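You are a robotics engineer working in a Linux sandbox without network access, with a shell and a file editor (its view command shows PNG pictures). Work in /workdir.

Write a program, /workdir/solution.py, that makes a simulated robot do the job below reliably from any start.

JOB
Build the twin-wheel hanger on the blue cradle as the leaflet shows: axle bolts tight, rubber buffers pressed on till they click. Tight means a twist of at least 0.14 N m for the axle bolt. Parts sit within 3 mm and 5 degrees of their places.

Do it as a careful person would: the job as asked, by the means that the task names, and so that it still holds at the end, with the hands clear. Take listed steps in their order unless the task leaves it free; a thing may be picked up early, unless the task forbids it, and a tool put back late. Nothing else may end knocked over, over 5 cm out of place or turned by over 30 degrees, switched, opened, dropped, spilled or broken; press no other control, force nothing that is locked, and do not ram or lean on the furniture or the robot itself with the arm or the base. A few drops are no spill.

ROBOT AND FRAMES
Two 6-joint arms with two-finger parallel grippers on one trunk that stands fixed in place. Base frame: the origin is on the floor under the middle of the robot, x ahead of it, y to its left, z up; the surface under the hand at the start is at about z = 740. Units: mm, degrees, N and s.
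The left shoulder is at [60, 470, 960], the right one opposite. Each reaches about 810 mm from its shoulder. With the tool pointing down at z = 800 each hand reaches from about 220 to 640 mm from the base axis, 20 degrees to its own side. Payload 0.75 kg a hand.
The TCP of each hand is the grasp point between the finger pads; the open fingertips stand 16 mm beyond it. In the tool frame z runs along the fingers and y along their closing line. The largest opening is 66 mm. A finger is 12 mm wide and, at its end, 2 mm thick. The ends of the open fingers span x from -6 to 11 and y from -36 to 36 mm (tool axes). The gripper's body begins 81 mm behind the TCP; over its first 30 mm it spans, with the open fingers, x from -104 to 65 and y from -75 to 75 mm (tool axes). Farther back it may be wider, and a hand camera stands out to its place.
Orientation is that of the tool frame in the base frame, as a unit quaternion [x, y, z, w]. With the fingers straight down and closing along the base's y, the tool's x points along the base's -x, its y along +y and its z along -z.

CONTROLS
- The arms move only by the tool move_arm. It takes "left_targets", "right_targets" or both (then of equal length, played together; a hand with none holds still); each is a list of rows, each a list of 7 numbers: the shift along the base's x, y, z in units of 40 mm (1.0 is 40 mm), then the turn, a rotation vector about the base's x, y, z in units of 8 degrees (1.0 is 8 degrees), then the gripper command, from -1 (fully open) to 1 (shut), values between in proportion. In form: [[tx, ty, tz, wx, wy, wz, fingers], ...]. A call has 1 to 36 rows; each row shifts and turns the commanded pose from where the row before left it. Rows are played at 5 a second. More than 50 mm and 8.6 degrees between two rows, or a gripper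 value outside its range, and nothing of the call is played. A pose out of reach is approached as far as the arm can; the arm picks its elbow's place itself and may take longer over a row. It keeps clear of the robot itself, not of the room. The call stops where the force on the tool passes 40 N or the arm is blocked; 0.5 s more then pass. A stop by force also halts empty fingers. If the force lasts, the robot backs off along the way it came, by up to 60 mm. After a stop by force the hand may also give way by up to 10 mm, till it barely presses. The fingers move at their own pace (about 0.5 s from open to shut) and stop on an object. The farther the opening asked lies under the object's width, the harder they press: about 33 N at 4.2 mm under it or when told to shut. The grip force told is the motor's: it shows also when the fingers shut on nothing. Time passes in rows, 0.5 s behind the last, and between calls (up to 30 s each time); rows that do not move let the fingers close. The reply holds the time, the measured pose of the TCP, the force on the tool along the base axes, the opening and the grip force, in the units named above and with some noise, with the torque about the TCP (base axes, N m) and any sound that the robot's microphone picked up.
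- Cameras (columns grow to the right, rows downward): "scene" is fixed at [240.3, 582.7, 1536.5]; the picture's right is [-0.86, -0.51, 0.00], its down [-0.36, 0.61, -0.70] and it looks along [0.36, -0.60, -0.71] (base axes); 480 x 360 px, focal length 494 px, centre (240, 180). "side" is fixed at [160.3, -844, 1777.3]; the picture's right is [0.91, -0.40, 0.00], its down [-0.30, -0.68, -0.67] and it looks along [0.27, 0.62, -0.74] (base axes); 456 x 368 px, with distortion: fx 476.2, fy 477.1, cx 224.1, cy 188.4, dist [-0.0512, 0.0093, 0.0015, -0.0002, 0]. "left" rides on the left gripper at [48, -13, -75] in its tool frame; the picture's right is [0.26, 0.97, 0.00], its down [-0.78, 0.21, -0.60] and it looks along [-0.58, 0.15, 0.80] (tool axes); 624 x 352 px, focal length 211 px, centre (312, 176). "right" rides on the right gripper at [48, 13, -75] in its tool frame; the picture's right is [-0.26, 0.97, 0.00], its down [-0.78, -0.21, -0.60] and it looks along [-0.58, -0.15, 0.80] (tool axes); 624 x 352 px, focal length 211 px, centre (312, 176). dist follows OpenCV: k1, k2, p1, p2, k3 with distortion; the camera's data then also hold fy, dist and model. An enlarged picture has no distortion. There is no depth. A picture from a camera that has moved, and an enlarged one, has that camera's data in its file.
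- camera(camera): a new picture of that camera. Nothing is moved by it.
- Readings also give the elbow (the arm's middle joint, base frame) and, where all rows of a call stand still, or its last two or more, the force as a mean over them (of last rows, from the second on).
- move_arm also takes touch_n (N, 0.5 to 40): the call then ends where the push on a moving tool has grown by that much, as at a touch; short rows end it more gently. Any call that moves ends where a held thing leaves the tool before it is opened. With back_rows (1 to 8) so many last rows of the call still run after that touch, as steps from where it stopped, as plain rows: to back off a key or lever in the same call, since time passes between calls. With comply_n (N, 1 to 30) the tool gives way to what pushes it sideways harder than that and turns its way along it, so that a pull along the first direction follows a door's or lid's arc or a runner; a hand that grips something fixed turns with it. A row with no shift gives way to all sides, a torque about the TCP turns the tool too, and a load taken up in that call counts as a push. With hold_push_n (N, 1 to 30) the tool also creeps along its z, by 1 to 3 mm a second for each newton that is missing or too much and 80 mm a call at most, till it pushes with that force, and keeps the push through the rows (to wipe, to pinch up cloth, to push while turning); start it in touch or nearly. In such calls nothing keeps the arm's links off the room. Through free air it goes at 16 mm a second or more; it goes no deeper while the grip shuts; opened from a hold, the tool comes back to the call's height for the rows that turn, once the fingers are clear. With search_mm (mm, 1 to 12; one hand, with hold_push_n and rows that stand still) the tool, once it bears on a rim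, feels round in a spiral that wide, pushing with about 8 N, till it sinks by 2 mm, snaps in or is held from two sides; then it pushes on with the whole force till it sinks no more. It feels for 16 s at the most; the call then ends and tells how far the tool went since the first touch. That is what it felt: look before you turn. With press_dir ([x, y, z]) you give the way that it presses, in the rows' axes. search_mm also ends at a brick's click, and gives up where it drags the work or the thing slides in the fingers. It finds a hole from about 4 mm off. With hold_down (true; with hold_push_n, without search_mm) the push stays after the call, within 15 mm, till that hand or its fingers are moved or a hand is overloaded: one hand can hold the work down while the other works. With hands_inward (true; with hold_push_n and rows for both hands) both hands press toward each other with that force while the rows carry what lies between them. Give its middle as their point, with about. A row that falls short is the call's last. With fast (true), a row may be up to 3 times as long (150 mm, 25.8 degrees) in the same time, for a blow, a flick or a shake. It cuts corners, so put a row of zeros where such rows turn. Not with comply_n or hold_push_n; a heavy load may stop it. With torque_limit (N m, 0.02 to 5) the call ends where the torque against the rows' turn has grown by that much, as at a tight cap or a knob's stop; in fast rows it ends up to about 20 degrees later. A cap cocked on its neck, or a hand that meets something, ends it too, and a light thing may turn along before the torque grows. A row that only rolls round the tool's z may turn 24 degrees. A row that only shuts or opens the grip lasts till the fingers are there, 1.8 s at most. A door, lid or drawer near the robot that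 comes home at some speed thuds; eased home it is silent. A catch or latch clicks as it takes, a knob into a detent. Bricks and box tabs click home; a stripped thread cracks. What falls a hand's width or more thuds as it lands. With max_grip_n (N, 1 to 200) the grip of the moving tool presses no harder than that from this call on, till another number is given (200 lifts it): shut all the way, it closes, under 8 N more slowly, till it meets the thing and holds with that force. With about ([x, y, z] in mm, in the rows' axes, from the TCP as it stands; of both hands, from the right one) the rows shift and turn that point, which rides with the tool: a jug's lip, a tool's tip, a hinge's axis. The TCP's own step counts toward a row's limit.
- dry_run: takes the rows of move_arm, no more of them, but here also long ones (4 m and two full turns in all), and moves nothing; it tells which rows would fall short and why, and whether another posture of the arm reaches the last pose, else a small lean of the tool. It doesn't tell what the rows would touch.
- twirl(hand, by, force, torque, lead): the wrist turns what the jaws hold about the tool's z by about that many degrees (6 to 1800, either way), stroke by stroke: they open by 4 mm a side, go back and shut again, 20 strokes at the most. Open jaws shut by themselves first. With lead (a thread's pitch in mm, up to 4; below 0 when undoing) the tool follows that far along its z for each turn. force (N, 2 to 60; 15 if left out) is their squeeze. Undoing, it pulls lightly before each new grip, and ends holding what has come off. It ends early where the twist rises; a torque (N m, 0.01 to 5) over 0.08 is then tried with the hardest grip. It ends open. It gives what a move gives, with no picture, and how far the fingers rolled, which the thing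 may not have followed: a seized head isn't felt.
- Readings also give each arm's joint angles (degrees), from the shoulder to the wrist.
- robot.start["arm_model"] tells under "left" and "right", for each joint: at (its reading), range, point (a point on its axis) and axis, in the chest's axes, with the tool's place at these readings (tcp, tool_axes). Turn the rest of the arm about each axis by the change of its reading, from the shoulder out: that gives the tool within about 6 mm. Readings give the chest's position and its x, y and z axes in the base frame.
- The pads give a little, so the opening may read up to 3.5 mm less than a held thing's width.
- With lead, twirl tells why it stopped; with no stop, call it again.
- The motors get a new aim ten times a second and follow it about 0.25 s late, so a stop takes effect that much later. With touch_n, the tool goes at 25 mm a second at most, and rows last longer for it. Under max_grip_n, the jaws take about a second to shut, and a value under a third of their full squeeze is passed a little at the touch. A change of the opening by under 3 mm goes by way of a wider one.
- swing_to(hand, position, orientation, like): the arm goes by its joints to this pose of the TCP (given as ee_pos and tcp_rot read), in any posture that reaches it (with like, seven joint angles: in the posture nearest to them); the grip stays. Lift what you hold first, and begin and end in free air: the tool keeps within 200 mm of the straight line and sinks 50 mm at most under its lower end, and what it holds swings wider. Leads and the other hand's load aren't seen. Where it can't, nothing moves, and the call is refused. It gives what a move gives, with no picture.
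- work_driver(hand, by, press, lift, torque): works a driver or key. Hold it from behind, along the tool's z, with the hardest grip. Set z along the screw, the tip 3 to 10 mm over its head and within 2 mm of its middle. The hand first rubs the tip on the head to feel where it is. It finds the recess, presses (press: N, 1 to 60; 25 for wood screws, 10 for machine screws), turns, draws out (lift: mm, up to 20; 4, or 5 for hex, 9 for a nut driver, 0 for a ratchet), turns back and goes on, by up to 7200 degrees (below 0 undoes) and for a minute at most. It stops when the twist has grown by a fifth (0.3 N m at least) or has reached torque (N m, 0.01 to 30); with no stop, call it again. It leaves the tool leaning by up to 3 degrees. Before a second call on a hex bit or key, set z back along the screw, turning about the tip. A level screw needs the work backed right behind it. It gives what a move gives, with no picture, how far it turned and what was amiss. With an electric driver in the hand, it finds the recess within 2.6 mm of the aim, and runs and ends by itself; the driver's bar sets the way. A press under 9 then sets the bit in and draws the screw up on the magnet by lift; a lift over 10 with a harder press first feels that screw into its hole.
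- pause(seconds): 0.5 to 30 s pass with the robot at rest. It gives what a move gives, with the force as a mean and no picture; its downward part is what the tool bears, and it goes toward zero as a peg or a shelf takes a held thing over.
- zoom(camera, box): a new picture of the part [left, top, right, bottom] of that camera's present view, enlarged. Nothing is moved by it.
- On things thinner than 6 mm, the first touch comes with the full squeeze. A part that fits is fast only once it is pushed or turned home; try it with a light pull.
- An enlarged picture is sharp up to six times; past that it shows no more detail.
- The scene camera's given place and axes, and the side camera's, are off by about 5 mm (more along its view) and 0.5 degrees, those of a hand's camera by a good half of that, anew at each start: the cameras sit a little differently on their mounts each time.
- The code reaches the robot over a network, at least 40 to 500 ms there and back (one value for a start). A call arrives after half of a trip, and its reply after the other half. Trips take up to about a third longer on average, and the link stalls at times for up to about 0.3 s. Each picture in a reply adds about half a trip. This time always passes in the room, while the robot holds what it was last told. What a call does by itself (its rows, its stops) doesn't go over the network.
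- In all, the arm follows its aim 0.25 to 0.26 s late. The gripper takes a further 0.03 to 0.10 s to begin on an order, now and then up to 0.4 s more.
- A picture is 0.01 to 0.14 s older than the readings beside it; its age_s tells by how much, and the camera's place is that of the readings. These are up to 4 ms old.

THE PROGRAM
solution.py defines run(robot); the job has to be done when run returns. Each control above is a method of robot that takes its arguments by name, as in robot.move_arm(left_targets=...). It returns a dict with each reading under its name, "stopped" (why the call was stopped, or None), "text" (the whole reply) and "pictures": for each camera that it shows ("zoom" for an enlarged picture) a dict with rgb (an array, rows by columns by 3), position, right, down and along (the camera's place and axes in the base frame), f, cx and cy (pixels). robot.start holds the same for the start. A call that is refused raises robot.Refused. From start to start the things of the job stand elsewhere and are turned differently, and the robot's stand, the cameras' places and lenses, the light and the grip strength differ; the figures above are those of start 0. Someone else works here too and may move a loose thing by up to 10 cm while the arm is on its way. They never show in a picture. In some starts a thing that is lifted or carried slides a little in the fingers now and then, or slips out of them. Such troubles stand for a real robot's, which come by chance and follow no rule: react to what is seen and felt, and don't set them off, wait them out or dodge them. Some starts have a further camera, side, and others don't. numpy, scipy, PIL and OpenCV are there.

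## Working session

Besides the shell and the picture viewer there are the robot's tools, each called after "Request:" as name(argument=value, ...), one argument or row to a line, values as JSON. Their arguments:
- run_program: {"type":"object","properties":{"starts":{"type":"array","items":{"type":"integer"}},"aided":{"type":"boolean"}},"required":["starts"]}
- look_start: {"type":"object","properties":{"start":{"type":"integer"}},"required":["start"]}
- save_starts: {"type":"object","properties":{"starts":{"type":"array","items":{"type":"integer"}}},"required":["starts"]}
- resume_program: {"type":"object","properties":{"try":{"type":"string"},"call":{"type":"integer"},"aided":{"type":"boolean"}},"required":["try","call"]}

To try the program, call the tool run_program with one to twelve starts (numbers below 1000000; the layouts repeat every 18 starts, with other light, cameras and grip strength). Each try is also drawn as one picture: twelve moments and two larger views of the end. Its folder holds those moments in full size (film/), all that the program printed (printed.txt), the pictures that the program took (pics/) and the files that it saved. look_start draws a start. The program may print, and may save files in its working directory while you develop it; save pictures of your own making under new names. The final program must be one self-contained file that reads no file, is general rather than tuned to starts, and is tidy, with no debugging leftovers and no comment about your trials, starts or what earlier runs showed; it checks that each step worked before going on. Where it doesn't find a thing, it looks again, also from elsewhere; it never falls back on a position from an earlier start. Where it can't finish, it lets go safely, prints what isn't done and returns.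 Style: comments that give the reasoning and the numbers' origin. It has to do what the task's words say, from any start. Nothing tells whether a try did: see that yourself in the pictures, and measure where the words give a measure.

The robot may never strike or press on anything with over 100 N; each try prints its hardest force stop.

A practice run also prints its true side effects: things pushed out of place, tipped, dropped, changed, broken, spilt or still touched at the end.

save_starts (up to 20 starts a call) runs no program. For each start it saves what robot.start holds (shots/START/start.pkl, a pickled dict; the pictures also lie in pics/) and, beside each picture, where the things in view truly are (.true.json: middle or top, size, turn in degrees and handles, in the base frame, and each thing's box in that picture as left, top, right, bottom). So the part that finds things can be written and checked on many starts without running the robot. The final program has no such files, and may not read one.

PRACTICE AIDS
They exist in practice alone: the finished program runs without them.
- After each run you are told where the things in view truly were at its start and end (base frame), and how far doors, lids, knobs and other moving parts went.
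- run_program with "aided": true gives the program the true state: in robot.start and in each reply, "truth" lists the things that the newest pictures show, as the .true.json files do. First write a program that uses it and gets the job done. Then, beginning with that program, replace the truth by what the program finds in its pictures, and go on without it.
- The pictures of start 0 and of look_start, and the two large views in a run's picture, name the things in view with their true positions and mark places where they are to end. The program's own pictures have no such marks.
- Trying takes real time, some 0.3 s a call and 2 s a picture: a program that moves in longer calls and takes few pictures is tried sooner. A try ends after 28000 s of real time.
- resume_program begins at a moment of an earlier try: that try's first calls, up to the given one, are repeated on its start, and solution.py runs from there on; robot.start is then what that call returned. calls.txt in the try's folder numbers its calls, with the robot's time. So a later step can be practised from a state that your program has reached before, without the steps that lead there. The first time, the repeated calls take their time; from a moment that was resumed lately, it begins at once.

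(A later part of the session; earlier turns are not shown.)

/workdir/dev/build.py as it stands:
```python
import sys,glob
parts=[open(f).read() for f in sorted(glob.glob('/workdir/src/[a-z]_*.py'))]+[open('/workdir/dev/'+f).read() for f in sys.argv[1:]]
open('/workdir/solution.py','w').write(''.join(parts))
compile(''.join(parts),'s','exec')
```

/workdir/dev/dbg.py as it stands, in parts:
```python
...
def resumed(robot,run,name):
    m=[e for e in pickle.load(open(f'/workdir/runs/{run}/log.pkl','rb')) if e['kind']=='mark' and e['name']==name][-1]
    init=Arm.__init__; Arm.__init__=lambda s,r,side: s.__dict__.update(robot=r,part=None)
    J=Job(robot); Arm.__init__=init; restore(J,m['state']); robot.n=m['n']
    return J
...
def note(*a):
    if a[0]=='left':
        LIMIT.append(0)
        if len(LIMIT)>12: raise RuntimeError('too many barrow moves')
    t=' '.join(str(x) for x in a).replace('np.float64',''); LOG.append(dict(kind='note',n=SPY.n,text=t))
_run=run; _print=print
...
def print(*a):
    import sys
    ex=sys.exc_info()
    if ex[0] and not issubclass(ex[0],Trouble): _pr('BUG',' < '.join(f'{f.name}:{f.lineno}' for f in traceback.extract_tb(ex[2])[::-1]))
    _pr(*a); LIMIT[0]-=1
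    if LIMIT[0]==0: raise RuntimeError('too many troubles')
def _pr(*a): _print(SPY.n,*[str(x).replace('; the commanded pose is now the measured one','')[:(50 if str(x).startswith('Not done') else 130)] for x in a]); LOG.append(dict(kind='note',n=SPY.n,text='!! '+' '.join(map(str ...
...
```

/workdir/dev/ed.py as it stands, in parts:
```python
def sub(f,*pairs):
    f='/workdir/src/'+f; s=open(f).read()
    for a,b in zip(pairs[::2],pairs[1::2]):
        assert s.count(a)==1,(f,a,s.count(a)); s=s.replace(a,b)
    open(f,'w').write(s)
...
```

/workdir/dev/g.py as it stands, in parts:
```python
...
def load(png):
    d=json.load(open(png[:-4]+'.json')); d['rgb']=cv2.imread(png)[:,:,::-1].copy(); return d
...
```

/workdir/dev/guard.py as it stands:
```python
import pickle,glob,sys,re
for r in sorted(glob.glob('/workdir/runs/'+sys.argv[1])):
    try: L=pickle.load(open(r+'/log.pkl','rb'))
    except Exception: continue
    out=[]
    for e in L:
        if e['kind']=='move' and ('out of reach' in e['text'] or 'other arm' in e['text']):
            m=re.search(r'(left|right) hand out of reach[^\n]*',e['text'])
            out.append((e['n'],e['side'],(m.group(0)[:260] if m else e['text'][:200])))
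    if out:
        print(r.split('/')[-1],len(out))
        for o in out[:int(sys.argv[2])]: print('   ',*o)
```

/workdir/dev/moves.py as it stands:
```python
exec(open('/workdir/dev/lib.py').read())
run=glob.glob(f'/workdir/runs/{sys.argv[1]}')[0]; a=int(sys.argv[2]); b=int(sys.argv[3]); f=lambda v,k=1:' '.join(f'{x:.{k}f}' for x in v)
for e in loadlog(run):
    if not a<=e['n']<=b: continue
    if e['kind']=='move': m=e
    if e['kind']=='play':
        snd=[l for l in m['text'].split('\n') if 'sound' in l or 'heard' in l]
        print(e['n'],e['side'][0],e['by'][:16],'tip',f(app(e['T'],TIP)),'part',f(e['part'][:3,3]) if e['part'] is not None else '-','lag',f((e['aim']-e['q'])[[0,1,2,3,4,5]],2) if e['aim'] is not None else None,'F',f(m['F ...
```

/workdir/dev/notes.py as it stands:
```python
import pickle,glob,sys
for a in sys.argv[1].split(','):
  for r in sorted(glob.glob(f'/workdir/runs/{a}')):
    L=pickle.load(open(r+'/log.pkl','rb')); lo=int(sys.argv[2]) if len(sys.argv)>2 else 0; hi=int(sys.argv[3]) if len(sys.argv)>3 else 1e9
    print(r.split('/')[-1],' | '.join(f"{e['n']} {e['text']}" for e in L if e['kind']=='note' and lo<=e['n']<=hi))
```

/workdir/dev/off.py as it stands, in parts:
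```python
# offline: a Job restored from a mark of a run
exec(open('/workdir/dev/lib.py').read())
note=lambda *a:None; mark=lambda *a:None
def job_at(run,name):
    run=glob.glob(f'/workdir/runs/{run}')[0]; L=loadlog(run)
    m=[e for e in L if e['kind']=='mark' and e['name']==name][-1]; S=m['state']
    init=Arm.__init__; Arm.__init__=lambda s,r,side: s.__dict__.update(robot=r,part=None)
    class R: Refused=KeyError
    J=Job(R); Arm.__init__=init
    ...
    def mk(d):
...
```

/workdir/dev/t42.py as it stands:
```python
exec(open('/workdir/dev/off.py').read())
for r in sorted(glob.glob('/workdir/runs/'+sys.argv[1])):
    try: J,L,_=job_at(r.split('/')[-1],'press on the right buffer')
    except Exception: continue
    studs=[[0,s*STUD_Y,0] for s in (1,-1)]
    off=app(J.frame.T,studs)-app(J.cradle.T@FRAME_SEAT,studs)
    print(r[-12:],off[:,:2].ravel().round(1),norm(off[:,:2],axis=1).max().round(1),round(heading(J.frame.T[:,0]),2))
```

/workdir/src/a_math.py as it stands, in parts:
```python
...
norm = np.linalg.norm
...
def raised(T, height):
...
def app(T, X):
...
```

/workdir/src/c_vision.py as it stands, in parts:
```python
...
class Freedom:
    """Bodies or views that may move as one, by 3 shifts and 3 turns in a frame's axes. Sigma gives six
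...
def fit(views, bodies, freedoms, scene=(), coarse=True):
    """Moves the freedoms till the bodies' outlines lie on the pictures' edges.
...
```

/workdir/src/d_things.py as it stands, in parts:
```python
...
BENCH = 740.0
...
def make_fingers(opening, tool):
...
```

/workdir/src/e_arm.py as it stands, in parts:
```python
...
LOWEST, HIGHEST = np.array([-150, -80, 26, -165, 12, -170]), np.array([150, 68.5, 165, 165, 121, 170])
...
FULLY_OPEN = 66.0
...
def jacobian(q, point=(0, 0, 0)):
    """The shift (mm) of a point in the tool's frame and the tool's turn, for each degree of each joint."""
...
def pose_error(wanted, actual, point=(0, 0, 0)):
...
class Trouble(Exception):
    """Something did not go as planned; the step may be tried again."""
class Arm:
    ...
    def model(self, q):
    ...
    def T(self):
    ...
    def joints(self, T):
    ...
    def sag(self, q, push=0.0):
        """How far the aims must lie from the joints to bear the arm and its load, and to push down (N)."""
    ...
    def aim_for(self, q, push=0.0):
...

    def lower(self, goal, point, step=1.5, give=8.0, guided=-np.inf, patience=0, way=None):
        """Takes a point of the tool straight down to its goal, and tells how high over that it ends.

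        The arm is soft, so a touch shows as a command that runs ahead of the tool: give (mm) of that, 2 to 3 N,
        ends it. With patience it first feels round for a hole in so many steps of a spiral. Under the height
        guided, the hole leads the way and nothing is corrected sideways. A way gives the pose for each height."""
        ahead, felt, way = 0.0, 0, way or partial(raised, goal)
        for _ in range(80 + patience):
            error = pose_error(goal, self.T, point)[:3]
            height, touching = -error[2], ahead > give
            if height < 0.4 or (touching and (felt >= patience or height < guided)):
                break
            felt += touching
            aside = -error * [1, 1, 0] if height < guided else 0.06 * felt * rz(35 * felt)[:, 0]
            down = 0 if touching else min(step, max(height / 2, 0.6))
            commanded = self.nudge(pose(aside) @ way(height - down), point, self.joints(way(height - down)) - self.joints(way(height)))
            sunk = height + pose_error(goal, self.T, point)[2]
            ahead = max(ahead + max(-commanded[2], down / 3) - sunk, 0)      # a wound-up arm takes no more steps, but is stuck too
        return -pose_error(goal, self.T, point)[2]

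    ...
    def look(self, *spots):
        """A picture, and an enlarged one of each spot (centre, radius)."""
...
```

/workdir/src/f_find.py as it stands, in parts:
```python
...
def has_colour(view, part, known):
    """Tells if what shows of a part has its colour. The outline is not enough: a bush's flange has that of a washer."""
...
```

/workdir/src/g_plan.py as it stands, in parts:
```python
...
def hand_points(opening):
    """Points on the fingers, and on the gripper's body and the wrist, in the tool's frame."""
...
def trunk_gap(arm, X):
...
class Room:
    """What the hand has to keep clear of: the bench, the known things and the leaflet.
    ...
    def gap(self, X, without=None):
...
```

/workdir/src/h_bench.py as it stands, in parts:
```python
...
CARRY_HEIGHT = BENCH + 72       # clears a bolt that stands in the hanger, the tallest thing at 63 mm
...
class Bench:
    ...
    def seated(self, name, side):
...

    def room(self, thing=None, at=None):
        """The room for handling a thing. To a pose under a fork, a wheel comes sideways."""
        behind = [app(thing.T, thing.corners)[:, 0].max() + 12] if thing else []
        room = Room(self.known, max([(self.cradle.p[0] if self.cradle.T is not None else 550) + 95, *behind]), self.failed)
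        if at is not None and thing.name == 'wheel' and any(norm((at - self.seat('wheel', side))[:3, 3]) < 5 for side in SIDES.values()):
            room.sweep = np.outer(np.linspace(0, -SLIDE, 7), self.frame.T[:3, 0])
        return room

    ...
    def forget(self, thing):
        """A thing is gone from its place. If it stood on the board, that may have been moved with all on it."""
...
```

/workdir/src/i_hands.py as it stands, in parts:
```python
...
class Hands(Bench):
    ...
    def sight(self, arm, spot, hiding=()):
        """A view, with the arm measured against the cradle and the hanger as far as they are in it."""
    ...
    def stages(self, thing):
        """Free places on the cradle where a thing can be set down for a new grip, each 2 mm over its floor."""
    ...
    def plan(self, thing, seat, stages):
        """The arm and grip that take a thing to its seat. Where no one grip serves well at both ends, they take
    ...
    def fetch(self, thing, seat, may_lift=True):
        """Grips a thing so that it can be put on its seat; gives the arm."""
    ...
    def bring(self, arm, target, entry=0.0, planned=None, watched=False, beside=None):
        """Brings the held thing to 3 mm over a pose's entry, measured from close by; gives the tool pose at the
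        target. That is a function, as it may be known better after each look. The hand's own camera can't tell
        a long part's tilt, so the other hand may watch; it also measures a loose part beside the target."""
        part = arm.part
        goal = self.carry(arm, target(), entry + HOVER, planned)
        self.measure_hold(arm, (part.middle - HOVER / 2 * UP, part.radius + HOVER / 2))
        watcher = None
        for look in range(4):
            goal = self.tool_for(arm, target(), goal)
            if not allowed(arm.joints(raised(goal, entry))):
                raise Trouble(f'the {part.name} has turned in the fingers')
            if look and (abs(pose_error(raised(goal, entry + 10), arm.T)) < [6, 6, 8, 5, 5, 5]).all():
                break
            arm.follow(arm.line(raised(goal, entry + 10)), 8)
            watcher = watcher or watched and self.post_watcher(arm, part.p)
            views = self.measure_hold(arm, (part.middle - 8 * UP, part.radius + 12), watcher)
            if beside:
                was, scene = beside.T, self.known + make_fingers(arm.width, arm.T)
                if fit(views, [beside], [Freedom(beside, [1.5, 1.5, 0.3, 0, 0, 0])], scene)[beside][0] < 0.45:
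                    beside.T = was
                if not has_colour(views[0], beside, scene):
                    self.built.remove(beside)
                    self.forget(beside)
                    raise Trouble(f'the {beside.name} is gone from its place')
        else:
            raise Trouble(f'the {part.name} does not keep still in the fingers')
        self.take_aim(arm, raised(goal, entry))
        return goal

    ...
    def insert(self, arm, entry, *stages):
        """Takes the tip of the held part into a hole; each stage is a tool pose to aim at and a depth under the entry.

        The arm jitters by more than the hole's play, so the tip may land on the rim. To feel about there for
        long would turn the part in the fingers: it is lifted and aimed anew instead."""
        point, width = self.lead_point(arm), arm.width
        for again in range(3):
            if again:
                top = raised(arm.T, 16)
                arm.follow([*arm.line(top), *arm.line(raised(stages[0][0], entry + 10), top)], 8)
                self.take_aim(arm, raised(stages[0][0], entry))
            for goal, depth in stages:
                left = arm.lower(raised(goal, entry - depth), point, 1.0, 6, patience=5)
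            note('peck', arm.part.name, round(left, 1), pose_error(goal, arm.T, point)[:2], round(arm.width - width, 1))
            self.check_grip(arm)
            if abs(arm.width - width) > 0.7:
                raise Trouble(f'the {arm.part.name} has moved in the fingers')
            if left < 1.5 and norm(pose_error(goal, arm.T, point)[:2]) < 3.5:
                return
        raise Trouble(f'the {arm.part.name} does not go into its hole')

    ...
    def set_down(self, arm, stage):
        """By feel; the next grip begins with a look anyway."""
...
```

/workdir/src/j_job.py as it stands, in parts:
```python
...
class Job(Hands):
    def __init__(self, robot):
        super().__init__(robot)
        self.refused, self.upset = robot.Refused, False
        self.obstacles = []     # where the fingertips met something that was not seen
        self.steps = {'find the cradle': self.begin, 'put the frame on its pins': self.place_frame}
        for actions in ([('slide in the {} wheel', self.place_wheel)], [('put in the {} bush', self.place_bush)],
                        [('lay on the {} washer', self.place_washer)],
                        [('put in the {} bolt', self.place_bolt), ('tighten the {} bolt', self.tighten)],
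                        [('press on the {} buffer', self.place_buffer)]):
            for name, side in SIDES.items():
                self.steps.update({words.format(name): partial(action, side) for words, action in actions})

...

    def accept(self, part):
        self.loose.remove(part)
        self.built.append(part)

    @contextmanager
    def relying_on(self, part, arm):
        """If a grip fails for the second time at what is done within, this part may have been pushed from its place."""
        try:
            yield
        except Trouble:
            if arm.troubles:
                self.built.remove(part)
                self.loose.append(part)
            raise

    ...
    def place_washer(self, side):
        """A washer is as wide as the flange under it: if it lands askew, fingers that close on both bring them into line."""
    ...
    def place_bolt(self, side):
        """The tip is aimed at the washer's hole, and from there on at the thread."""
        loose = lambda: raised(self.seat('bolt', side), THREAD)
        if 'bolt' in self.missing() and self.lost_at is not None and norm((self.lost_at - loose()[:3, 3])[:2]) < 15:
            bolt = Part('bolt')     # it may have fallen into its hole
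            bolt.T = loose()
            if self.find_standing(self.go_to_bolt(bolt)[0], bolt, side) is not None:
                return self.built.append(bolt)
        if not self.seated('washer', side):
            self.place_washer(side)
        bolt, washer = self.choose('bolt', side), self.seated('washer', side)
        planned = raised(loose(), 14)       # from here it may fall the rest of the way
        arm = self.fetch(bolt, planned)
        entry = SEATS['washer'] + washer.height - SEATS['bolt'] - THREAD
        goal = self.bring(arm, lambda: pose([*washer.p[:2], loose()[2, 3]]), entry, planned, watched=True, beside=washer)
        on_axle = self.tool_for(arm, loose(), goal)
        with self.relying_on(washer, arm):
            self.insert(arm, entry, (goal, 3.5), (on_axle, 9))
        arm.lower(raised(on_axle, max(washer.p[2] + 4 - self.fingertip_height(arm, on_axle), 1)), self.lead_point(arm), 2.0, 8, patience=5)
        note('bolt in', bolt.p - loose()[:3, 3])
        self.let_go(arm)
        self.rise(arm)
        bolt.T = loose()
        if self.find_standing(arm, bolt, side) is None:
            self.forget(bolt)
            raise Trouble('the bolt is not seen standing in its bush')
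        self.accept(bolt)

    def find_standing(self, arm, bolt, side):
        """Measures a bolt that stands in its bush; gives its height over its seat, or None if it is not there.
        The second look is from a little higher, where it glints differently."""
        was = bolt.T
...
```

```bash
cd /workdir && cp -r src /tmp/src_bak_1340 && cat > /tmp/e.py <<'E'
exec(open('/workdir/dev/ed.py').read())
sub('e_arm.py',
"""    def lower(self, goal, point, step=1.5, give=8.0, guided=-np.inf, patience=0, way=None):""",
"""    def lead(self, point):
        \"\"\"How far the command lies sideways of a point of the tool, beyond what the joints' lag explains.\"\"\"
        return jacobian(self.q, point)[:2] @ (self.aim - self.aim_for(self.q))

    def lower(self, goal, point, step=1.5, give=8.0, guided=-np.inf, patience=0, way=None, caught=lambda: False):""",
"""        guided, the hole leads the way and nothing is corrected sideways. A way gives the pose for each height.\"\"\"""",
"""        guided, or once it is caught, the hole leads the way and nothing is corrected sideways. A way gives the
        pose for each height.\"\"\"""",
"""            height, touching = -error[2], ahead > give
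            if height < 0.4 or (touching and (felt >= patience or height < guided)):""",
"""            height, touching, led = -error[2], ahead > give, -error[2] < guided or caught()
            if height < 0.4 or (touching and (felt >= patience or led)):""",
"""            aside = -error * [1, 1, 0] if height < guided else""","""            aside = -error * [1, 1, 0] if led else""")
sub('i_hands.py',
"""                was, scene = beside.T, self.known + make_fingers(arm.width, arm.T)
                if fit(views, [beside], [Freedom(beside, [1.5, 1.5, 0.3, 0, 0, 0])], scene)[beside][0] < 0.45:
                    beside.T = was
                if not has_colour(views[0], beside, scene):
                    self.built.remove(beside)
                    self.forget(beside)
                    raise Trouble(f'the {beside.name} is gone from its place')
""",
"""                scene = self.known + make_fingers(arm.width, arm.T)
                share, _ = fit(views, [beside], [Freedom(beside, [1.5, 1.5, 0.3, 0, 0, 0])], scene)[beside]
                note('beside', round(share, 2))
                if share < 0.42 or not all(has_colour(view, beside, scene) for view in views):
                    self.unseat(beside)
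                    raise Trouble(f'the {beside.name} is out of its place')
""",
"""        long would turn the part in the fingers: it is lifted and aimed anew instead.\"\"\"""",
"""        long would turn the part in the fingers: it is lifted and aimed anew instead. A tip that does not follow
        7 mm of command sideways is caught, and more would make it jump. Then it takes a new look.\"\"\"""",
"""            for goal, depth in stages:
                left = arm.lower(raised(goal, entry - depth), point, 1.0, 6, patience=5)
            note('peck', arm.part.name, round(left, 1), pose_error(goal, arm.T, point)[:2], round(arm.width - width, 1))
""",
"""            free = arm.lead(point)
            caught = lambda: norm(arm.lead(point) - free) > 7
            for goal, depth in stages:
                left = arm.lower(raised(goal, entry - depth), point, 1.0, 6, patience=5, caught=caught)
            note('peck', arm.part.name, round(left, 1), pose_error(goal, arm.T, point)[:2], round(arm.width - width, 1), 'caught' * caught())
""",
"""            if left < 1.5 and norm(pose_error(goal, arm.T, point)[:2]) < 3.5:
                return
""",
"""            if norm(pose_error(goal, arm.T, point)[:2]) > 3.5 or (left > 1.5 and caught()):
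                break
            if left <= 1.5:
                return
""")
sub('j_job.py',
"""    def accept(self, part):
        self.loose.remove(part)
        self.built.append(part)

""","",
"""            if arm.troubles:
                self.built.remove(part)
                self.loose.append(part)
""","""            if arm.troubles:
                self.unseat(part)
""",
"""        if not self.seated('washer', side):
            self.place_washer(side)
""",
"""        if not self.seated('washer', side):
            for bolt in [part for part in self.loose if part.name == 'bolt' and norm(part.p - loose()[:3, 3]) < 5]:
                stage = min(filter(bolt.at_rest, self.stages(bolt)), key=lambda T: self.plan(bolt, T, [])[0])
                self.set_down(self.fetch(bolt, stage, False), stage)      # it stands in the washer's way
            self.place_washer(side)
""",
"""            raise Trouble('the bolt is not seen standing in its bush')
""",
"""            raise Trouble('the bolt is not seen standing in its bush')
        if not has_colour(self.sight(arm, (washer.middle, 20)), washer, self.known):
            self.unseat(washer)
            self.forget(washer)
            raise Trouble('there is no washer under the bolt')
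""")
sub('h_bench.py',
"""    def room(self, thing=None, at=None):""",
"""    def accept(self, part):
        self.loose.remove(part)
        self.built.append(part)

    def unseat(self, part):
        self.built.remove(part)
        self.loose.append(part)

    def room(self, thing=None, at=None):""")
E
python3 /tmp/e.py; cat dev/x.py; cat dev/xp.py; cat dev/lab.py | head -60; cat src/d_things.py | sed -n 60,117p
```

```text
def dev(robot): _run(robot)
def dev(robot): upto(robot,'put in the left bush')
import itertools
def dev(robot):
    rng=np.random.default_rng(int(abs(robot.start['pictures']['scene']['position'][0])*100)); LIMIT[0]=60
    todo=['wheel','bush','washer','bolt','buffer']*2; travel=Bench.travel; lookouts=Bench.lookouts
    def tr(self,arm,goal,opening=None):
        if arm.part and arm.part.name in todo and rng.random()<0.8:
            todo.remove(arm.part.name); real=arm.robot
            class R:
                def move_arm(s,**k):
                    key=arm.side+'_targets'; rows=k[key]; i=int(rng.uniform(0.15,1)*len(rows)); rows=[list(r) for r in rows[:i+2]]
                    for r in rows[i:]: r[6]=1-2*min(arm.width+12,66)/66
                    arm.robot=real; arm.take(real.move_arm(**{key:rows})); note('DROP',arm.part.name,arm.part.middle); arm.set_fingers(0); real.pause(seconds=1.5)
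                    raise Trouble('DROP')
            arm.robot=R()
        travel(self,arm,goal,opening)
    Bench.travel=tr
    J=Job(robot); skip=set()
    for step,action in J.steps.items():
        if 'tighten' in step or any(s in step for s in skip): continue
        if 'wheel' in step: Bench.lookouts=lambda s,a,near=None: itertools.islice(lookouts(s,a,near),7)
        tries=0; none=0; again=False
        while tries<6 and none<1:
            try:
                if again: J.recover()
                action(); mark(J,step); break
            except (Trouble,robot.Refused,np.linalg.LinAlgError) as t:
                again=True
                if str(t)!='DROP': print(step.split('the ')[-1]+':',t); tries+=1; none+='to be found' in str(t)
        else:
            if 'frame' in step or 'cradle' in step: return
            side,name=step.split()[-2:]; note('SKIP',step)
            try:
                J.recover()
                for a in J.arms:
                    if a.part: J.put_away(a)
            except Trouble: return
            if name=='wheel': p=Part('wheel'); p.T=J.seat('wheel',SIDES[side]); J.built.append(p)
            if name=='bush': skip|={side+' washer',side+' bolt'}
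            if name=='washer': skip|={side+' bolt'}
    for a in J.arms: J.park(a)

PART_NAMES = ('wheel', 'bush', 'washer', 'bolt', 'buffer')


def hexagon(across_flats, z):
    return [(*rz(30 + 60 * k)[:2, 0] * across_flats / 2 / np.cos(30 * RAD), z) for k in range(6)]


class Part(Body):
    """A round part, upright when its z points up. The fingers hold it at the height grip, where it is
    width wide, and reach below under that height. Rests are the tilts at which it can lie on a floor."""

    def __init__(self, name):
        self.rests, hiding = dict(bush=(0, 82, 180), bolt=(80, 180), buffer=(0, 90, 180)).get(name, (0,)), []
        if name == 'wheel':         # the upper lip of the grooved rim
            self.height, self.grip, self.width, self.below = 18.0, 16.5, 56.0, 10.0
            shapes = [Cylinder(0, 0, 28, 15, 17, 'white', (False, True), True), Spot(0, 0, 7.2, 17, 'hole')]
            hiding = [Cylinder(0, 0, 24, 3, 15, 'white'), Cylinder(0, 0, 28, 0, 3, 'white')]
        elif name == 'bush':        # the flange
            self.height, self.grip, self.width, self.below = 27.0, 25.5, 22.0, 4.5
            shapes = [Cylinder(0, 0, 11, 24, 27, 'brass', creases=True), Cylinder(0, 0, 7, 2, 24, 'brass', (False, False)),
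                      Cylinder(0, 0, 5.6, 0, 2, 'brass', (True, False)), Spot(0, 0, 5.3, 27, 'brass')]
        elif name == 'washer':
            self.height, self.grip, self.width, self.below = 2.0, 1.0, 22.0, 4.2
            shapes = [Cylinder(0, 0, 11, 0, 2, 'zinc'), Spot(0, 0, 4.3, 2, 'hole')]
        elif name == 'bolt':        # the head, across its corners
            self.height, self.grip, self.width, self.below = 42.0, 36.0, 22.0, 4.0
            shapes = [Hull(hexagon(19, 30.5) + hexagon(19, 41.2), 'steel', True), Cylinder(0, 0, 4, 0.6, 30.5, 'steel', (False, False)),
                      Cylinder(0, 0, 3.5, 0, 0.6, 'steel', (True, False))]
        else:       # closed and chamfered at its top, with a blind hole from below
            self.height, self.grip, self.width, self.below = 19.0, 13.0, 18.0, 6.0
            shapes = [Cylinder(0, 0, 9, 0, 17.5, 'red'), Cylinder(0, 0, 7, 17.5, 19, 'red', (False, True)), Spot(0, 0, 3.5, 0, 'hole', -1)]
        super().__init__(name, shapes, hiding)
        self.fallen = False     # found after a loss: it may lie any way, and on anything
        self.centre, self.radius = self.height / 2 * UP, max(self.width, self.height) / 2
        self.corners = np.array(hexagon(self.width, 0) + hexagon(self.width, self.height))
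        self.rims = [(z, s.radius) for s in shapes + hiding if isinstance(s, Cylinder) for z in (s.z0, s.z1)] + [(41.2, 9.5)] * (name == 'bolt')

    def at_rest(self, T):
        return min(abs(angle(T[:3, 2], UP) - tilt) for tilt in self.rests) < 15

    def resting(self, tilt, yaw):
        """Its pose on a floor at z = 0, its middle over the origin and its top tilted toward the yaw."""
        R = rz(yaw) @ ry(tilt)
        return pose([*(-R[:2, 2] * self.height / 2), max(r * np.sin(tilt * RAD) - z * np.cos(tilt * RAD) for z, r in self.rims)], R)


# Cross-sections of a finger in the tool's frame: z, then x from and to, and y from and to, counted from
# half the opening. The first two span its wedge, whose inner face falls back by 4.6 degrees.
TIP_Z, TIP_X = 16.0, (-2.2, 7.7)
FINGER_WEDGE = [(TIP_Z, *TIP_X, 0.15, 1.8), (-58, -25.7, 23.3, 6.15, 31.8)]
FINGER_ROOT = [(-40, -21, 21, 4, 26), (-47, -23, 27, 4, 28), (-53, -25, 30, 4, 30), (-80, -25, 30, 4, 38)]


def make_fingers(opening, tool):
    def hull(sections, side):
        return Hull([(x, side * y, z) for z, x0, x1, y0, y1 in sections for x in (x0, x1) for y in (y0, y1)], 'black')
    return [Body('finger', [hull(FINGER_WEDGE, s)], [hull(FINGER_ROOT, s)], tool @ pose([0, s * opening / 2, 0])) for s in (1, -1)]
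```

```bash
cd /workdir && grep -n "^83[01] " runs/038_start302/calls.txt; cat > dev/xr.py <<'E'
def dev(robot):
    global Job
    J=resumed(robot,'038_start302','put in the right bolt'); side=-1
    w,b=J.seated('washer',side),J.seated('bolt',side); J.unseat(b)
    arm=J.arms[1]
    ok=has_colour(J.sight(arm,(w.middle,20)),w,J.known); note('colour',ok); _pr('colour',ok)
    J.unseat(w); J.forget(w); J.upset=True
    K=['put in the right bolt']
    J.steps={k:J.steps[k] for k in K}; Job=lambda r:J; _run(robot)
E
python3 dev/build.py dbg.py xr.py; python3 dev/lint.py | grep -E "undefined|globals|methods|attrs"
```

```text
830:830 1057.9 s zoom
831:831 1067.0 s move_arm
undefined SPY in fit 2457
undefined SPY in _pl 2465
undefined SPY in mark 2490
undefined SPY in note 2491
undefined SPY in _pr 2504
unused globals ['go_on', 'upto']
unused methods []
unused attrs ['truth']
```

Request:
resume_program(
  try="038_start302",
  call=830,
)

```text
start 302: the program ran to its end; ended at 1355 s after 187 calls; force stops 0; side effects: tw bolt1 is still touched; picture: runs/039_start302/film.png
truly, at the start (base frame, mm): hanger frame middle [448.0, 411.0, 766.0], turned 141.0 degrees; nylon wheel middle [330.0, 93.0, 749.0], turned -90.0 degrees; brass bush middle [548.0, -40.0, 773.0], turned -89.0 degrees; axle washer middle [498.0, -40.0, 770.0], turned -89.0 degrees; nylon wheel middle [431.0, -172.0, 749.0], turned 98.0 degrees; brass bush middle [549.0, -92.0, 773.0], turned -89.0 degrees; axle washer middle [499.0, -92.0, 770.0], turned -89.0 degrees; axle bolt middle [649.0, -159.0, 747.0], turned 91.0 degrees; rubber buffer middle [448.0, -41.0, 769.0], turned -89.0 degrees; axle bolt middle [294.0, -150.0, 747.0], turned 127.0 degrees; rubber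 buffer middle [449.0, -93.0, 769.0], turned -89.0 degrees; coil spring middle [345.0, -280.0, 751.0], turned -95.0 degrees; frame rest middle [412.0, 392.0, 746.0], turned 179.0 degrees; nylon guide middle [435.0, -245.0, 753.0], turned -84.0 degrees; axle board middle [523.0, -66.0, 756.0], turned -89.0 degrees; nylon guide middle [425.0, -305.0, 753.0], turned -98.0 degrees
truly, at the end (base frame, mm): hanger frame middle [486.0, 151.0, 770.0], turned -90.0 degrees; nylon wheel middle [534.0, 201.0, 769.0], turned -162.0 degrees; brass bush middle [534.0, 201.0, 773.0], turned -33.0 degrees; axle washer middle [534.0, 201.0, 788.0], turned -30.0 degrees; nylon wheel middle [535.0, 101.0, 769.0], turned -14.0 degrees; brass bush middle [534.0, 101.0, 773.0], turned -107.0 degrees; axle washer middle [534.0, 101.0, 788.0], turned -121.0 degrees; axle bolt middle [534.0, 201.0, 778.0], turned 125.0 degrees; rubber buffer middle [448.0, -41.0, 769.0], turned -89.0 degrees; axle bolt middle [534.0, 101.0, 799.0], turned 141.0 degrees; rubber buffer middle [448.0, -93.0, 769.0], turned -89.0 degrees; axle board middle [523.0, -66.0, 756.0], turned -89.0 degrees; nylon guide middle [435.0, -245.0, 753.0], turned -84.0 degrees; nylon guide middle [425.0, -305.0, 753.0], turned -98.0 degrees; latch plate middle [545.0, -285.0, 749.0], turned -87.0 degrees; leaflet middle [768.0, 192.0, 873.0], turned -81.0 degrees
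832 colour False
918 put in the right bolt: the washer is not to be seen in the hand
926 put in the right bolt: the washer is not to be seen in the hand
1017 insert:1912 < place_bolt:2270 < attempt:2417 < run:2429 < dev:2523 < run:2508 TypeError: can't multiply sequence by non-int of type 'numpy.bool'
1017 calls 1017 sim 1355 real 450
```

```bash
cd /workdir; sed -i "s/'caught' \* caught()/'caught' * bool(caught())/" src/i_hands.py; python3 dev/notes.py '039*302' | tr '|' '\n' | grep -v identify | head -40; python3 dev/t46.py '038*' 7 | tail -30
```

```text
039_start302 832 colour False 
 832 !! colour False 
 837 bolt l (-50, 'top') 5.8  
 848 short -0.1 
 901 washer l (20, 'top') 3.6  
 913 short 0.4 
 918 !! put in the right bolt: the washer is not to be seen in the hand 
 926 !! put in the right bolt: the washer is not to be seen in the hand 
 942 washer l (-20, 'flat') 7.6  
 952 short 0.0 
 970 washer off [0.6 0.1 0.3] 
 970 bolt l (-55, 'top') 5.4  
 985 short -0.4 
 996 beside 0.89 
 1017 !! insert:1912 < place_bolt:2270 < attempt:2417 < run:2429 < dev:2523 < run:2508 TypeError: can't multiply sequence by non-int of type 'numpy.bool'
288 565 22.1 -46:17.9/0.03 -61:17.9/0.16 -67:17.9/0.17 -70:17.9/0.18 -10:33.9/-0.03 -16:18.3/0.20 -22:18.3/0.25 -28:19.1/0.23
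288 709 22.6 65:17.9/0.09 49:17.9/0.08 34:17.9/0.03 19:17.9/0.11 10:18.3/0.22 70:34.3/-0.06 65:18.7/0.30 58:19.9/0.35
290 592 21.9 -36:18.0/0.03 -51:18.0/0.05 -59:18.0/0.07 0:34.0/-0.03 -5:18.0/0.09 -21:18.0/0.21 -26:18.2/0.28 -32:18.8/0.30
290 728 22.4 -31:18.0/0.06 -46:18.0/0.03 -61:18.0/0.05 -69:18.0/0.08 -10:34.0/0.00 -16:18.0/0.22 -23:18.2/0.38 -29:19.0/0.23
292 749 24.4 -71:18.1/0.06 -10:34.0/-0.00 -16:18.1/0.05 -32:18.1/0.13 -38:18.1/0.22 -44:18.2/0.35 -50:18.8/0.22 -55:19.8/0.28
292 907 24.0 65:18.1/0.05 50:18.1/0.04 35:18.1/0.06 20:18.1/0.05 10:18.1/0.10 71:34.0/-0.01 64:18.1/0.27 58:18.2/0.30
292 927 24.4 61:34.0/-0.03 62:34.0/0.01 62:34.0/0.06 62:34.0/0.01 63:34.0/-0.04 63:34.0/0.01 62:18.1/0.04 46:19.6/0.22
294 676 33.6 -71:17.8/0.13 -10:33.9/-0.03 -16:17.8/0.21 -22:17.8/0.19 -28:17.8/0.20 -34:18.1/0.21 -40:18.4/0.34 -46:19.2/0.27
294 817 33.0 49:17.8/0.04 34:17.8/0.02 19:17.8/0.07 10:17.8/0.16 70:33.9/-0.05 65:17.8/0.22 58:18.1/0.29 52:18.4/0.28
295 602 32.9 -5:17.9/0.03 -22:17.9/0.04 -37:17.9/0.06 -52:17.9/0.11 -62:18.0/0.23 -0:34.0/-0.05 -8:18.0/0.45 -14:18.4/0.51
295 739 32.9 -47:17.9/0.06 -61:17.9/0.07 -70:17.9/0.09 -11:33.8/0.01 -16:17.9/0.10 -32:17.9/0.21 -38:17.9/0.33 -45:18.0/0.49
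296 616 24.1 -60:17.9/0.07 -70:17.9/0.03 -10:33.9/-0.03 -16:17.9/0.10 -31:17.9/0.10 -46:18.6/0.27 -52:19.2/0.13 -59:19.8/0.18
296 774 24.0 64:17.9/0.09 49:17.9/0.04 34:17.9/0.02 20:17.9/0.07 10:18.2/0.16 71:34.2/-0.01 64:18.2/0.36 57:18.6/0.30
298 663 32.7 -60:18.0/0.09 0:34.0/-0.01 -6:18.0/0.16 -12:18.0/0.19 -18:18.0/0.17 -24:18.0/0.21 -30:18.0/0.29 -36:18.4/0.27
298 857 33.1 58:18.0/0.09 52:18.0/0.02 46:18.0/0.06 40:18.0/0.07 34:18.0/0.14 27:18.0/0.19 22:18.4/0.41 16:18.7/0.42
300 737 20.7 -22:18.0/0.05 -36:18.0/0.07 -53:18.0/0.06 -62:18.0/0.08 0:34.1/-0.02 -6:18.0/0.18 -13:18.3/0.35 -20:18.7/0.26
300 900 20.0 -70:18.0/0.07 -10:34.1/-0.03 -15:18.0/0.09 -31:18.0/0.13 -37:18.0/0.18 -43:18.3/0.20 -49:18.7/0.25 -55:19.4/0.20
301 679 30.7 -46:18.0/0.00 -61:18.0/0.03 -70:18.0/-0.02 -10:33.8/-0.05 -16:18.0/0.08 -31:18.0/0.09 -46:18.0/0.28 -52:18.7/0.32
301 865 31.1 64:18.0/0.10 49:18.0/0.06 34:18.0/0.01 19:18.0/0.14 13:18.0/0.20 10:18.0/0.29 70:34.1/-0.06 64:18.0/0.34
302 675 32.8 -2:17.9/0.09 -16:17.9/0.03 -33:17.9/0.10 -43:17.9/0.09 19:33.8/-0.01 13:17.9/0.14 7:17.9/0.29 0:17.9/0.32
302 1003 32.7 -62:17.9/0.05 -71:17.9/0.05 -10:33.8/-0.02 -16:17.9/0.05 -31:17.9/0.09 -46:17.9/0.16 -53:17.9/0.35 -59:18.2/0.41
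303 652 33.3 -20:18.0/0.04 -36:18.0/0.04 -51:18.0/0.13 -59:18.0/0.21 -62:18.0/0.22 0:33.9/-0.03 -6:18.0/0.38 -14:18.3/0.42
303 786 33.0 -62:18.0/0.07 -70:18.0/-0.00 -10:33.9/-0.06 -16:18.0/0.06 -31:18.0/0.10 -47:18.0/0.15 -53:18.3/0.43 -58:19.1/0.26
304 565 31.1 74:18.0/0.07 59:18.0/0.06 43:18.0/0.11 29:18.0/0.05 19:18.0/0.12 80:33.8/-0.03 73:18.0/0.45 68:18.2/0.48
304 697 31.2 34:18.0/0.05 19:18.0/0.08 10:18.0/0.06 69:33.8/-0.01 65:18.0/0.06 50:18.0/0.17 44:18.0/0.28 37:18.0/0.43
```

```bash
cd /workdir && for r in runs/03[78]*; do echo -n "$(basename $r): "; grep -v calls $r/printed.txt | tr '\n' '|' | sed 's/put the frame on its pins/F/g; s/the //g'; echo; done; python3 dev/notes.py '038*292' 0 330 | tr '|' '\n' | grep -v identify | head -40; python3 dev/notes.py '038*290' 0 260 | tr '|' '\n' | grep -v identify | head -30
```

```text
037_start271: 378 put in right bush: bush does not go into wheel|457 lay on left washer: washer is not in line with its bush|928 The hanger is built.|
037_start272: 437 put in left bolt: left arm was stopped in row 8 (left hand): held thing left tool|843 The hanger is built.|
037_start273: 146 slide in left wheel: wheel is not where it was expected|820 The hanger is built.|
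037_start275: 296 put in left bush: right arm was stopped in row 7 (right hand): held thing left tool|368 put in left bush: left arm was stopped in row 2 (left hand): held thing left tool|1014 press on right buffer: frame stands askew on its pins|1039 The hanger is built.|
037_start276: 168 slide in left wheel: wheel is not where it was expected|399 put in right bush: bush has moved in fingers|478 lay on left washer: washer is not in line with its bush|622 put in left bolt: bolt has moved in fingers|1038 The hanger is built.|
037_start277: 451 put in left bolt: left arm was stopped in row 8 (left hand): held thing left tool|841 The hanger is built.|
037_start279: 235 slide in right wheel: right arm was stopped in row 8 (right hand): held thing left tool|353 put in right bush: bush is not where it was expected|943 The hanger is built.|
037_start280: 933 The hanger is built.|
037_start281: 430 put in left bolt: grip on bolt failed|862 The hanger is built.|
037_start283: 345 put in right bush: bush does not go into wheel|464 put in left bolt: grip on bolt failed|477 put in left bolt: bolt is not where it was expected|654 put in right bolt: grip on bolt failed|941 press on right buffer: frame stands askew on its pins|968 The hanger is built.|
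037_start284: 81 F: frame tips in fingers|114 F: frame tips in fingers|513 lay on left washer: washer is not in line with its bush|963 The hanger is built.|
037_start287: 257 put in left bush: bush is not where it was expected|430 lay on right washer: washer is not in line with its bush|807 press on right buffer: buffer is not where it was expected|858 The hanger is built.|
038_start288: 838 The hanger is built.|
038_start290: 126 slide in left wheel: left arm was stopped in row 8 (left hand): held thing left tool|183 slide in right wheel: wheel is not where it was expected|189 slide in right wheel: right arm did not get where it was sent|826 The hanger is built.|
038_start292: 81 F: frame tips in fingers|141 F: frame tips in fingers|198 F: left arm was stopped in row 9 (left hand): held thing left tool|536 lay on right washer: right arm was stopped in row 8 (right hand): held thing left tool|911 tighten right bolt: bolt is stiff, but its head is not seen on washer|963 press on left buffer: buffer is not where it was expected|1066 The hanger is built.|
038_start294: 380 put in right bush: bush has moved in fingers|951 press on right buffer: frame stands askew on its pins|976 The hanger is built.|
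038_start295: 843 The hanger is built.|
038_start296: 902 The hanger is built.|
038_start298: 163 slide in left wheel: wheel is not under hole of its fork|333 put in right bush: right arm was stopped in row 8 (right hand): held thing left tool|470 lay on right washer: washer is not where it was expected|978 The hanger is built.|
038_start300: 79 F: frame tips in fingers|137 F: frame tips in fingers|501 lay on left washer: washer is not in line with its bush|1002 The hanger is built.|
038_start301: 76 F: frame tips in fingers|696 put in right bolt: grip on bolt failed|994 The hanger is built.|
038_start302: 80 F: frame tips in fingers|490 lay on right washer: washer is not in line with its bush|786 put in right bolt: bolt does not go into its hole|965 tighten right bolt: bolt does not get tight|1106 The hanger is built.|
038_start303: 886 The hanger is built.|
038_start304: 375 lay on right washer: washer is not in line with its bush|796 The hanger is built.|
 29 frame [ 20.7 244.4  -6.1] [-0.2  0.3 18.1] [ 25.2 216.   -5.6] 
 33 shift -18 24 -15 4 
 33 wheel l (-5, (1, 0)) 0.7 
 43 short -0.8 
 50 frame [ -3.4 253.3  -3.9] [-2.1 -5.2  3.2] [ -1.4 247.5 -11.9] 
 54 lift l 15 
 78 hold [-0.4 -0.2 -1.  -2.  -6.3 -0.2] 
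 81 !! put the frame on its pins: the frame tips in the fingers 
 86 frame [  0.5 253.5  -2.4] [-1.8 -6.3  4.3] [  3.  246.1 -12.1] 
 90 shift -6 6 0 4 
 90 wheel l (0, (-1, 0)) 1.0 
 101 short -1.6 
 108 frame [ -0.9 260.2  -4.1] [-1.8 -5.3  4.6] [  1.3 252.3 -12.4] 
 112 lift l 15 
 138 hold [-1.2 -0.2 -0.8 -1.5 -8.3 -0.2] 
 141 !! put the frame on its pins: the frame tips in the fingers 
 146 frame [  5.5 262.4  -1. ] [-1.4 -7.3  4.8] [  8.6 254.3 -12.2] 
 150 shift -6 0 0 4 
 150 wheel l (0, (-1, 0)) 1.0 
 161 short -0.3 
 168 frame [  2.3 265.3  -4.1] [-1.7 -5.4  5.4] [  4.6 256.2 -12.5] 
 172 lift l 15 
 196 hold [-0.9 -0.   0.4 -0.  -1.7 -0.1] 
 196 frame [  8.1 267.3   8. ] [-1.7 -4.8  5.6] [ 10.2 257.8   0.6] 
 198 !! put the frame on its pins: the left arm was stopped in row 9 (left hand): the held thing left the tool; the commanded pose is now the measured one 
 215 frame [ 20.6 235.4  -3.1] [-1.5 -0.4  5.4] [ 21.1 226.4  -3.6] 
 218 shift -12 18 -15 6.5 
 218 wheel l (0, (1, 0)) 0.8 
 226 short -0.2 
 233 frame [  6.4 240.6  -1.7] [ -1.4  -5.2 -10.3] [  9.6 256.2 -10. ] 
 237 lift l 15 
 262 hold [-1.6 -0.   0.  -0.6 -1.2 -0.2] 
 262 frame [ 12.5 241.8  10. ] [ -0.8  -5.7 -10. ] [ 15.9 257.1   1. ] 
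 274 frame [-26.8  54.7   4. ] [0. 0. 0.] [-26.8  54.7   4. ] 
 274 wheel l (-25, (1, 180)) 1.7 
 282 short -0.8 
 311 left 2.9 
 316 frame [0.1 0.4 0. ] [-0.1 -0.1 -0.1] [ 0.1  0.6 -0.1] 
 316 wheel l (-15, 'top') 0.9  
 325 short -2.1
 24 frame [-162.2  275.6   -8.5] [ -6.   -2.6 136.4] [ -4.  213.1  -2.7] 
 27 lift l 15 
 49 hold [-0.4 -0.  -2.  -0.9 -1.7 -0. ] 
 49 frame [-165.9  277.4    2.4] [ -6.2  -2.3 135.9] [ -8.3 214.2   8.6] 
 60 frame [-26.   52.5   4. ] [0. 0. 0.] [-26.   52.5   4. ] 
 60 wheel l (-15, (1, 180)) 0.8 
 68 short -0.7 
 99 left 3.8 
 104 frame [-0.5  0.9 -0.7] [0.1 0.2 0.4] [-0.5  0.4 -0.4] 
 112 wheel l (-10, 'top') 0.4  
 123 short 0.4 
 126 !! slide in the left wheel: the left arm was stopped in row 8 (left hand): the held thing left the tool; the commanded pose is now the measured one 
 134 wheel l (-10, 'top') 0.4  
 145 short 0.4 
 174 wheel off [0.5 0.5 0.3] 
 174 wheel r (-35, 'top') 8.3  
 183 !! slide in the right wheel: the wheel is not where it was expected 
 188 wheel r (-35, 'top') 8.3  
 189 !! slide in the right wheel: the right arm did not get where it was sent 
 193 wheel r (-35, 'top') 8.3  
 202 short 0.1 
 229 wheel off [0.1 0.  0.1] 
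 229 bush l (-40, 'top') 4.0  
 240 short -2.3
```

```bash
cd /workdir && python3 dev/moves.py '038*290' 174 195 | cut -c1-200; python3 dev/guard.py '038*' 3 | tail -20 | cut -c1-250; python3 - <<'E'
import pickle
L=pickle.load(open('/workdir/runs/038_start290/log.pkl','rb'))
for e in L:
    if e['kind']=='move' and e['n']==189: print(e['text'][:900])
E
python3 dev/t42.py '038*' | tail -14
```

```text
176 l follow<travel tip 316.7 468.8 985.9 part - lag 0.54 -0.81 -0.08 -0.00 -0.12 -0.53 F 2 1 0 Mz -0.06 w 66.0 
177 r follow<travel tip 349.4 -203.0 782.5 part - lag 0.21 -0.26 -0.16 -0.20 0.02 0.20 F 0 0 1 Mz 0.0 w 66.0 
180 r follow<step_back tip 337.1 -213.9 802.1 part - lag 0.18 -1.77 0.32 -0.24 -0.15 0.39 F 2 2 -1 Mz 0.03 w 66.0 
185 l set_fingers<let_ tip 316.7 469.7 985.2 part - lag -0.00 -0.18 -0.64 0.01 -0.00 0.02 F -1 0 -1 Mz -0.01 w 66.0 
187 r set_fingers<let_ tip 337.0 -213.7 802.1 part - lag -0.11 -0.87 -0.56 -0.18 0.21 -0.10 F 0 0 0 Mz 0.02 w 66.0 
188 r follow<rise tip 337.8 -212.6 835.8 part - lag -0.13 -1.92 -0.71 0.05 0.14 -0.30 F -0 -0 -2 Mz 0.0 w 66.0 
189 r follow<travel tip 189.7 -401.0 869.2 part - lag -24.94 36.77 -38.19 37.62 -3.74 49.04 F 1 1 -1 Mz 0.02 w 66.0 
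191 l set_fingers<let_ tip 317.4 470.0 985.5 part - lag 0.13 -0.29 -0.35 0.01 -0.18 -0.08 F -1 -1 -1 Mz 0.03 w 66.0 
193 r set_fingers<let_ tip 189.5 -401.3 869.2 part - lag 0.01 -0.48 -0.37 -0.03 0.18 -0.04 F -1 0 1 Mz 0.02 w 66.0 
194 r follow<travel tip 339.8 -263.4 782.2 part - lag 0.15 -0.45 -0.39 -0.39 -0.03 0.25 F -1 -1 1 Mz 0.04 w 66.0 
038_start290 1
    189 right right hand out of reach, approached as far as the arm can: row 8 (row 8: the arm would meet the robot's body; short by 14.0 mm and 3.0 degrees)
time: 261.0
left_ee_pos: [313.9, 470.1, 1002.0]
left_tcp_rot: [0.0, 1.0, 0.004, 0.011]
left_wrist_force: [-0.8, -0.1, 0.6]
left_moment: [-0.04, 0.0, 0.06]
left_gripper_width: 66.0
left_finger_force: 0.2
left_joint angles: [0.4, -19.5, 0.0, 121.3, -0.5, 77.0, 0.4]
left_elbow: [16.1, 470.0, 1263.0]
right_ee_pos: [184.7, -385.5, 878.2]
right_tcp_rot: [-0.58, 0.763, -0.15, -0.245]
right_wrist_force: [1.2, 0.8, -0.7]
right_moment: [0.07, 0.0, 0.02]
right_gripper_width: 66.0
right_finger_force: 0.0
right_joint angles: [48.6, -3.2, 0.0, 139.7, -11.3, 75.5, -19.9]
right_elbow: [87.9, -437.9, 1263.1]
right hand out of reach, approached as far as the arm can: row 8 (row 8: the arm would meet the robot's body; short by 14.0 mm and 3.0 degrees)
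right joints allow a turn about the tool's z of: [100.0, 0.0]
chest position: [-0.0, 0.0, 960.0]
chest axes: [[1.0, 0.0, 0.0], [0.0, 1.0, 0.0], [0.0, 0.0, 1.
038_start288 [ 0.3 -0.6 -1.2 -0.6] 1.4 -0.41
038_start290 [-0.6  0.3 -0.7  0.3] 0.8 -0.04
038_start292 [-0.9  0.  -0.4  0. ] 0.9 0.14
038_start294 [-0.6  0.3  0.3  0.3] 0.7 0.26
038_start295 [-0.  -0.7 -0.8 -0.7] 1.1 -0.2
038_start296 [-0.9  0.5 -0.3  0.5] 1.0 0.15
038_start298 [-0.5 -0.1 -0.8 -0.1] 0.8 -0.07
038_start300 [-0.9  0.2 -0.4  0.2] 0.9 0.13
038_start301 [-0.4 -0.4 -1.  -0.4] 1.1 -0.16
038_start302 [ 0.5 -0.7 -0.2 -0.7] 0.9 -0.21
038_start303 [-0.3 -0.8 -1.1 -0.8] 1.4 -0.22
038_start304 [ 0.4 -1.1 -1.6 -1.1] 2.0 -0.54
```

```bash
cd /workdir && grep -n "def trunk_gap" -A12 src/*.py | cut -c1-220; cat > /tmp/t.py <<'E'
exec(open('/workdir/dev/off.py').read())
J,L,run=job_at('038*290','slide in the left wheel'); arm=J.arms[1]; self=J
P={e['n']:e for e in L if e['kind']=='play'}
arm.q=P[188]['q']; goal=arm.local@arm.model(P[189]['aim']-arm.sag(P[189]['aim']))
print(arm.q,arm.joints(goal),goal[:3,3],arm.T[:3,3])
points = np.vstack([*hand_points(FULLY_OPEN)])
reach = max(app(T, points)[:, 0].max() - (app(T, points)[:, 2].min() - BENCH) / 2 for T in (arm.T, goal))
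room, ways = Room([], max(self.room().leaflet, reach)), []
for higher, nearer in product((0, 40, 90), (0, 25, 50, -20)):
    up, over = (raised(T, max(CARRY_HEIGHT + higher - app(T, points)[:, 2].min(), 0)) for T in (arm.T, goal))
    a, b = (np.clip(arm.joints(T), LOWEST, HIGHEST) for T in (up, over))
    fold = nearer * np.array([0, -0.8, 1, 0, 0, 0])
    across = [a + (b - a) * s + fold * np.sin(np.pi * s) for s in np.linspace(0, 1, 21)]
    X = np.vstack([app(arm.local @ arm.model(q), points) for q in across])
    print(higher,nearer,np.array([X[:, 2].min() - CARRY_HEIGHT + 8, room.gap(X), trunk_gap(arm, X) - 15]),max(q[2] for q in across))
E
python3 /tmp/t.py
```

```text
src/g_plan.py:93:def trunk_gap(arm, X):
src/g_plan.py-94-    return ((X - arm.shift)[:, [0, 2]] - TRUNK).max(1).min()
src/g_plan.py-95-
src/g_plan.py-96-
src/g_plan.py-97-def strain(arm, T):
src/g_plan.py-98-    """How awkward a tool pose is; infinite if it, or the one over it, is out of reach."""
src/g_plan.py-99-    q = arm.joints(T)
src/g_plan.py-100-    if not (allowed(q) and allowed(arm.joints(raised(T, 70)))):
src/g_plan.py-101-        return np.inf
src/g_plan.py-102-    if trunk_gap(arm, app(T, np.vstack(hand_points(FULLY_OPEN)))) < 22:
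src/g_plan.py-103-        return np.inf
src/g_plan.py-104-    sight = angle(T[:3, :3] @ ([0, 0, 12] - arm.mount[:3, 3]), -UP)        # a flat view tells little about distance
src/g_plan.py-105-    return ((max(66 - q[2], 0) / 13) ** 2 + (max(q[1] - 63, 0) / 4) ** 2 + (max(28 - q[4], 0) / 10) ** 2
[ 58.92  28.41  99.28 -26.71  75.05 -41.34] [ 23.69  34.76 101.89  26.25  71.57  29.19] [ 343.64 -259.86  790.37] [ 333.15 -202.15  847.31]
0 0 [-0.54 63.46  3.94] 101.64046569319461
0 25 [ 8.   72.   -2.01] 125.459232559115
0 50 [ 8.   72.    3.94] 150.45923255911498
0 -20 [-52.23  11.77   3.94] 101.64046569319461
40 0 [30.81 94.81 22.62] 100.41849176648542
40 25 [ 48.  112.   19.6] 124.48766595551075
40 50 [ 48.   112.    23.11] 149.48766595551075
40 -20 [-18.23  45.77  19.35] 100.41849176648542
90 0 [ 79.54 143.54  69.27] 97.48370265318094
90 25 [ 98.   162.    58.14] 121.53646867931212
90 50 [ 97.91 161.91  51.72] 146.53646867931212
90 -20 [ 37.52 101.52  60.79] 97.48370265318094
```

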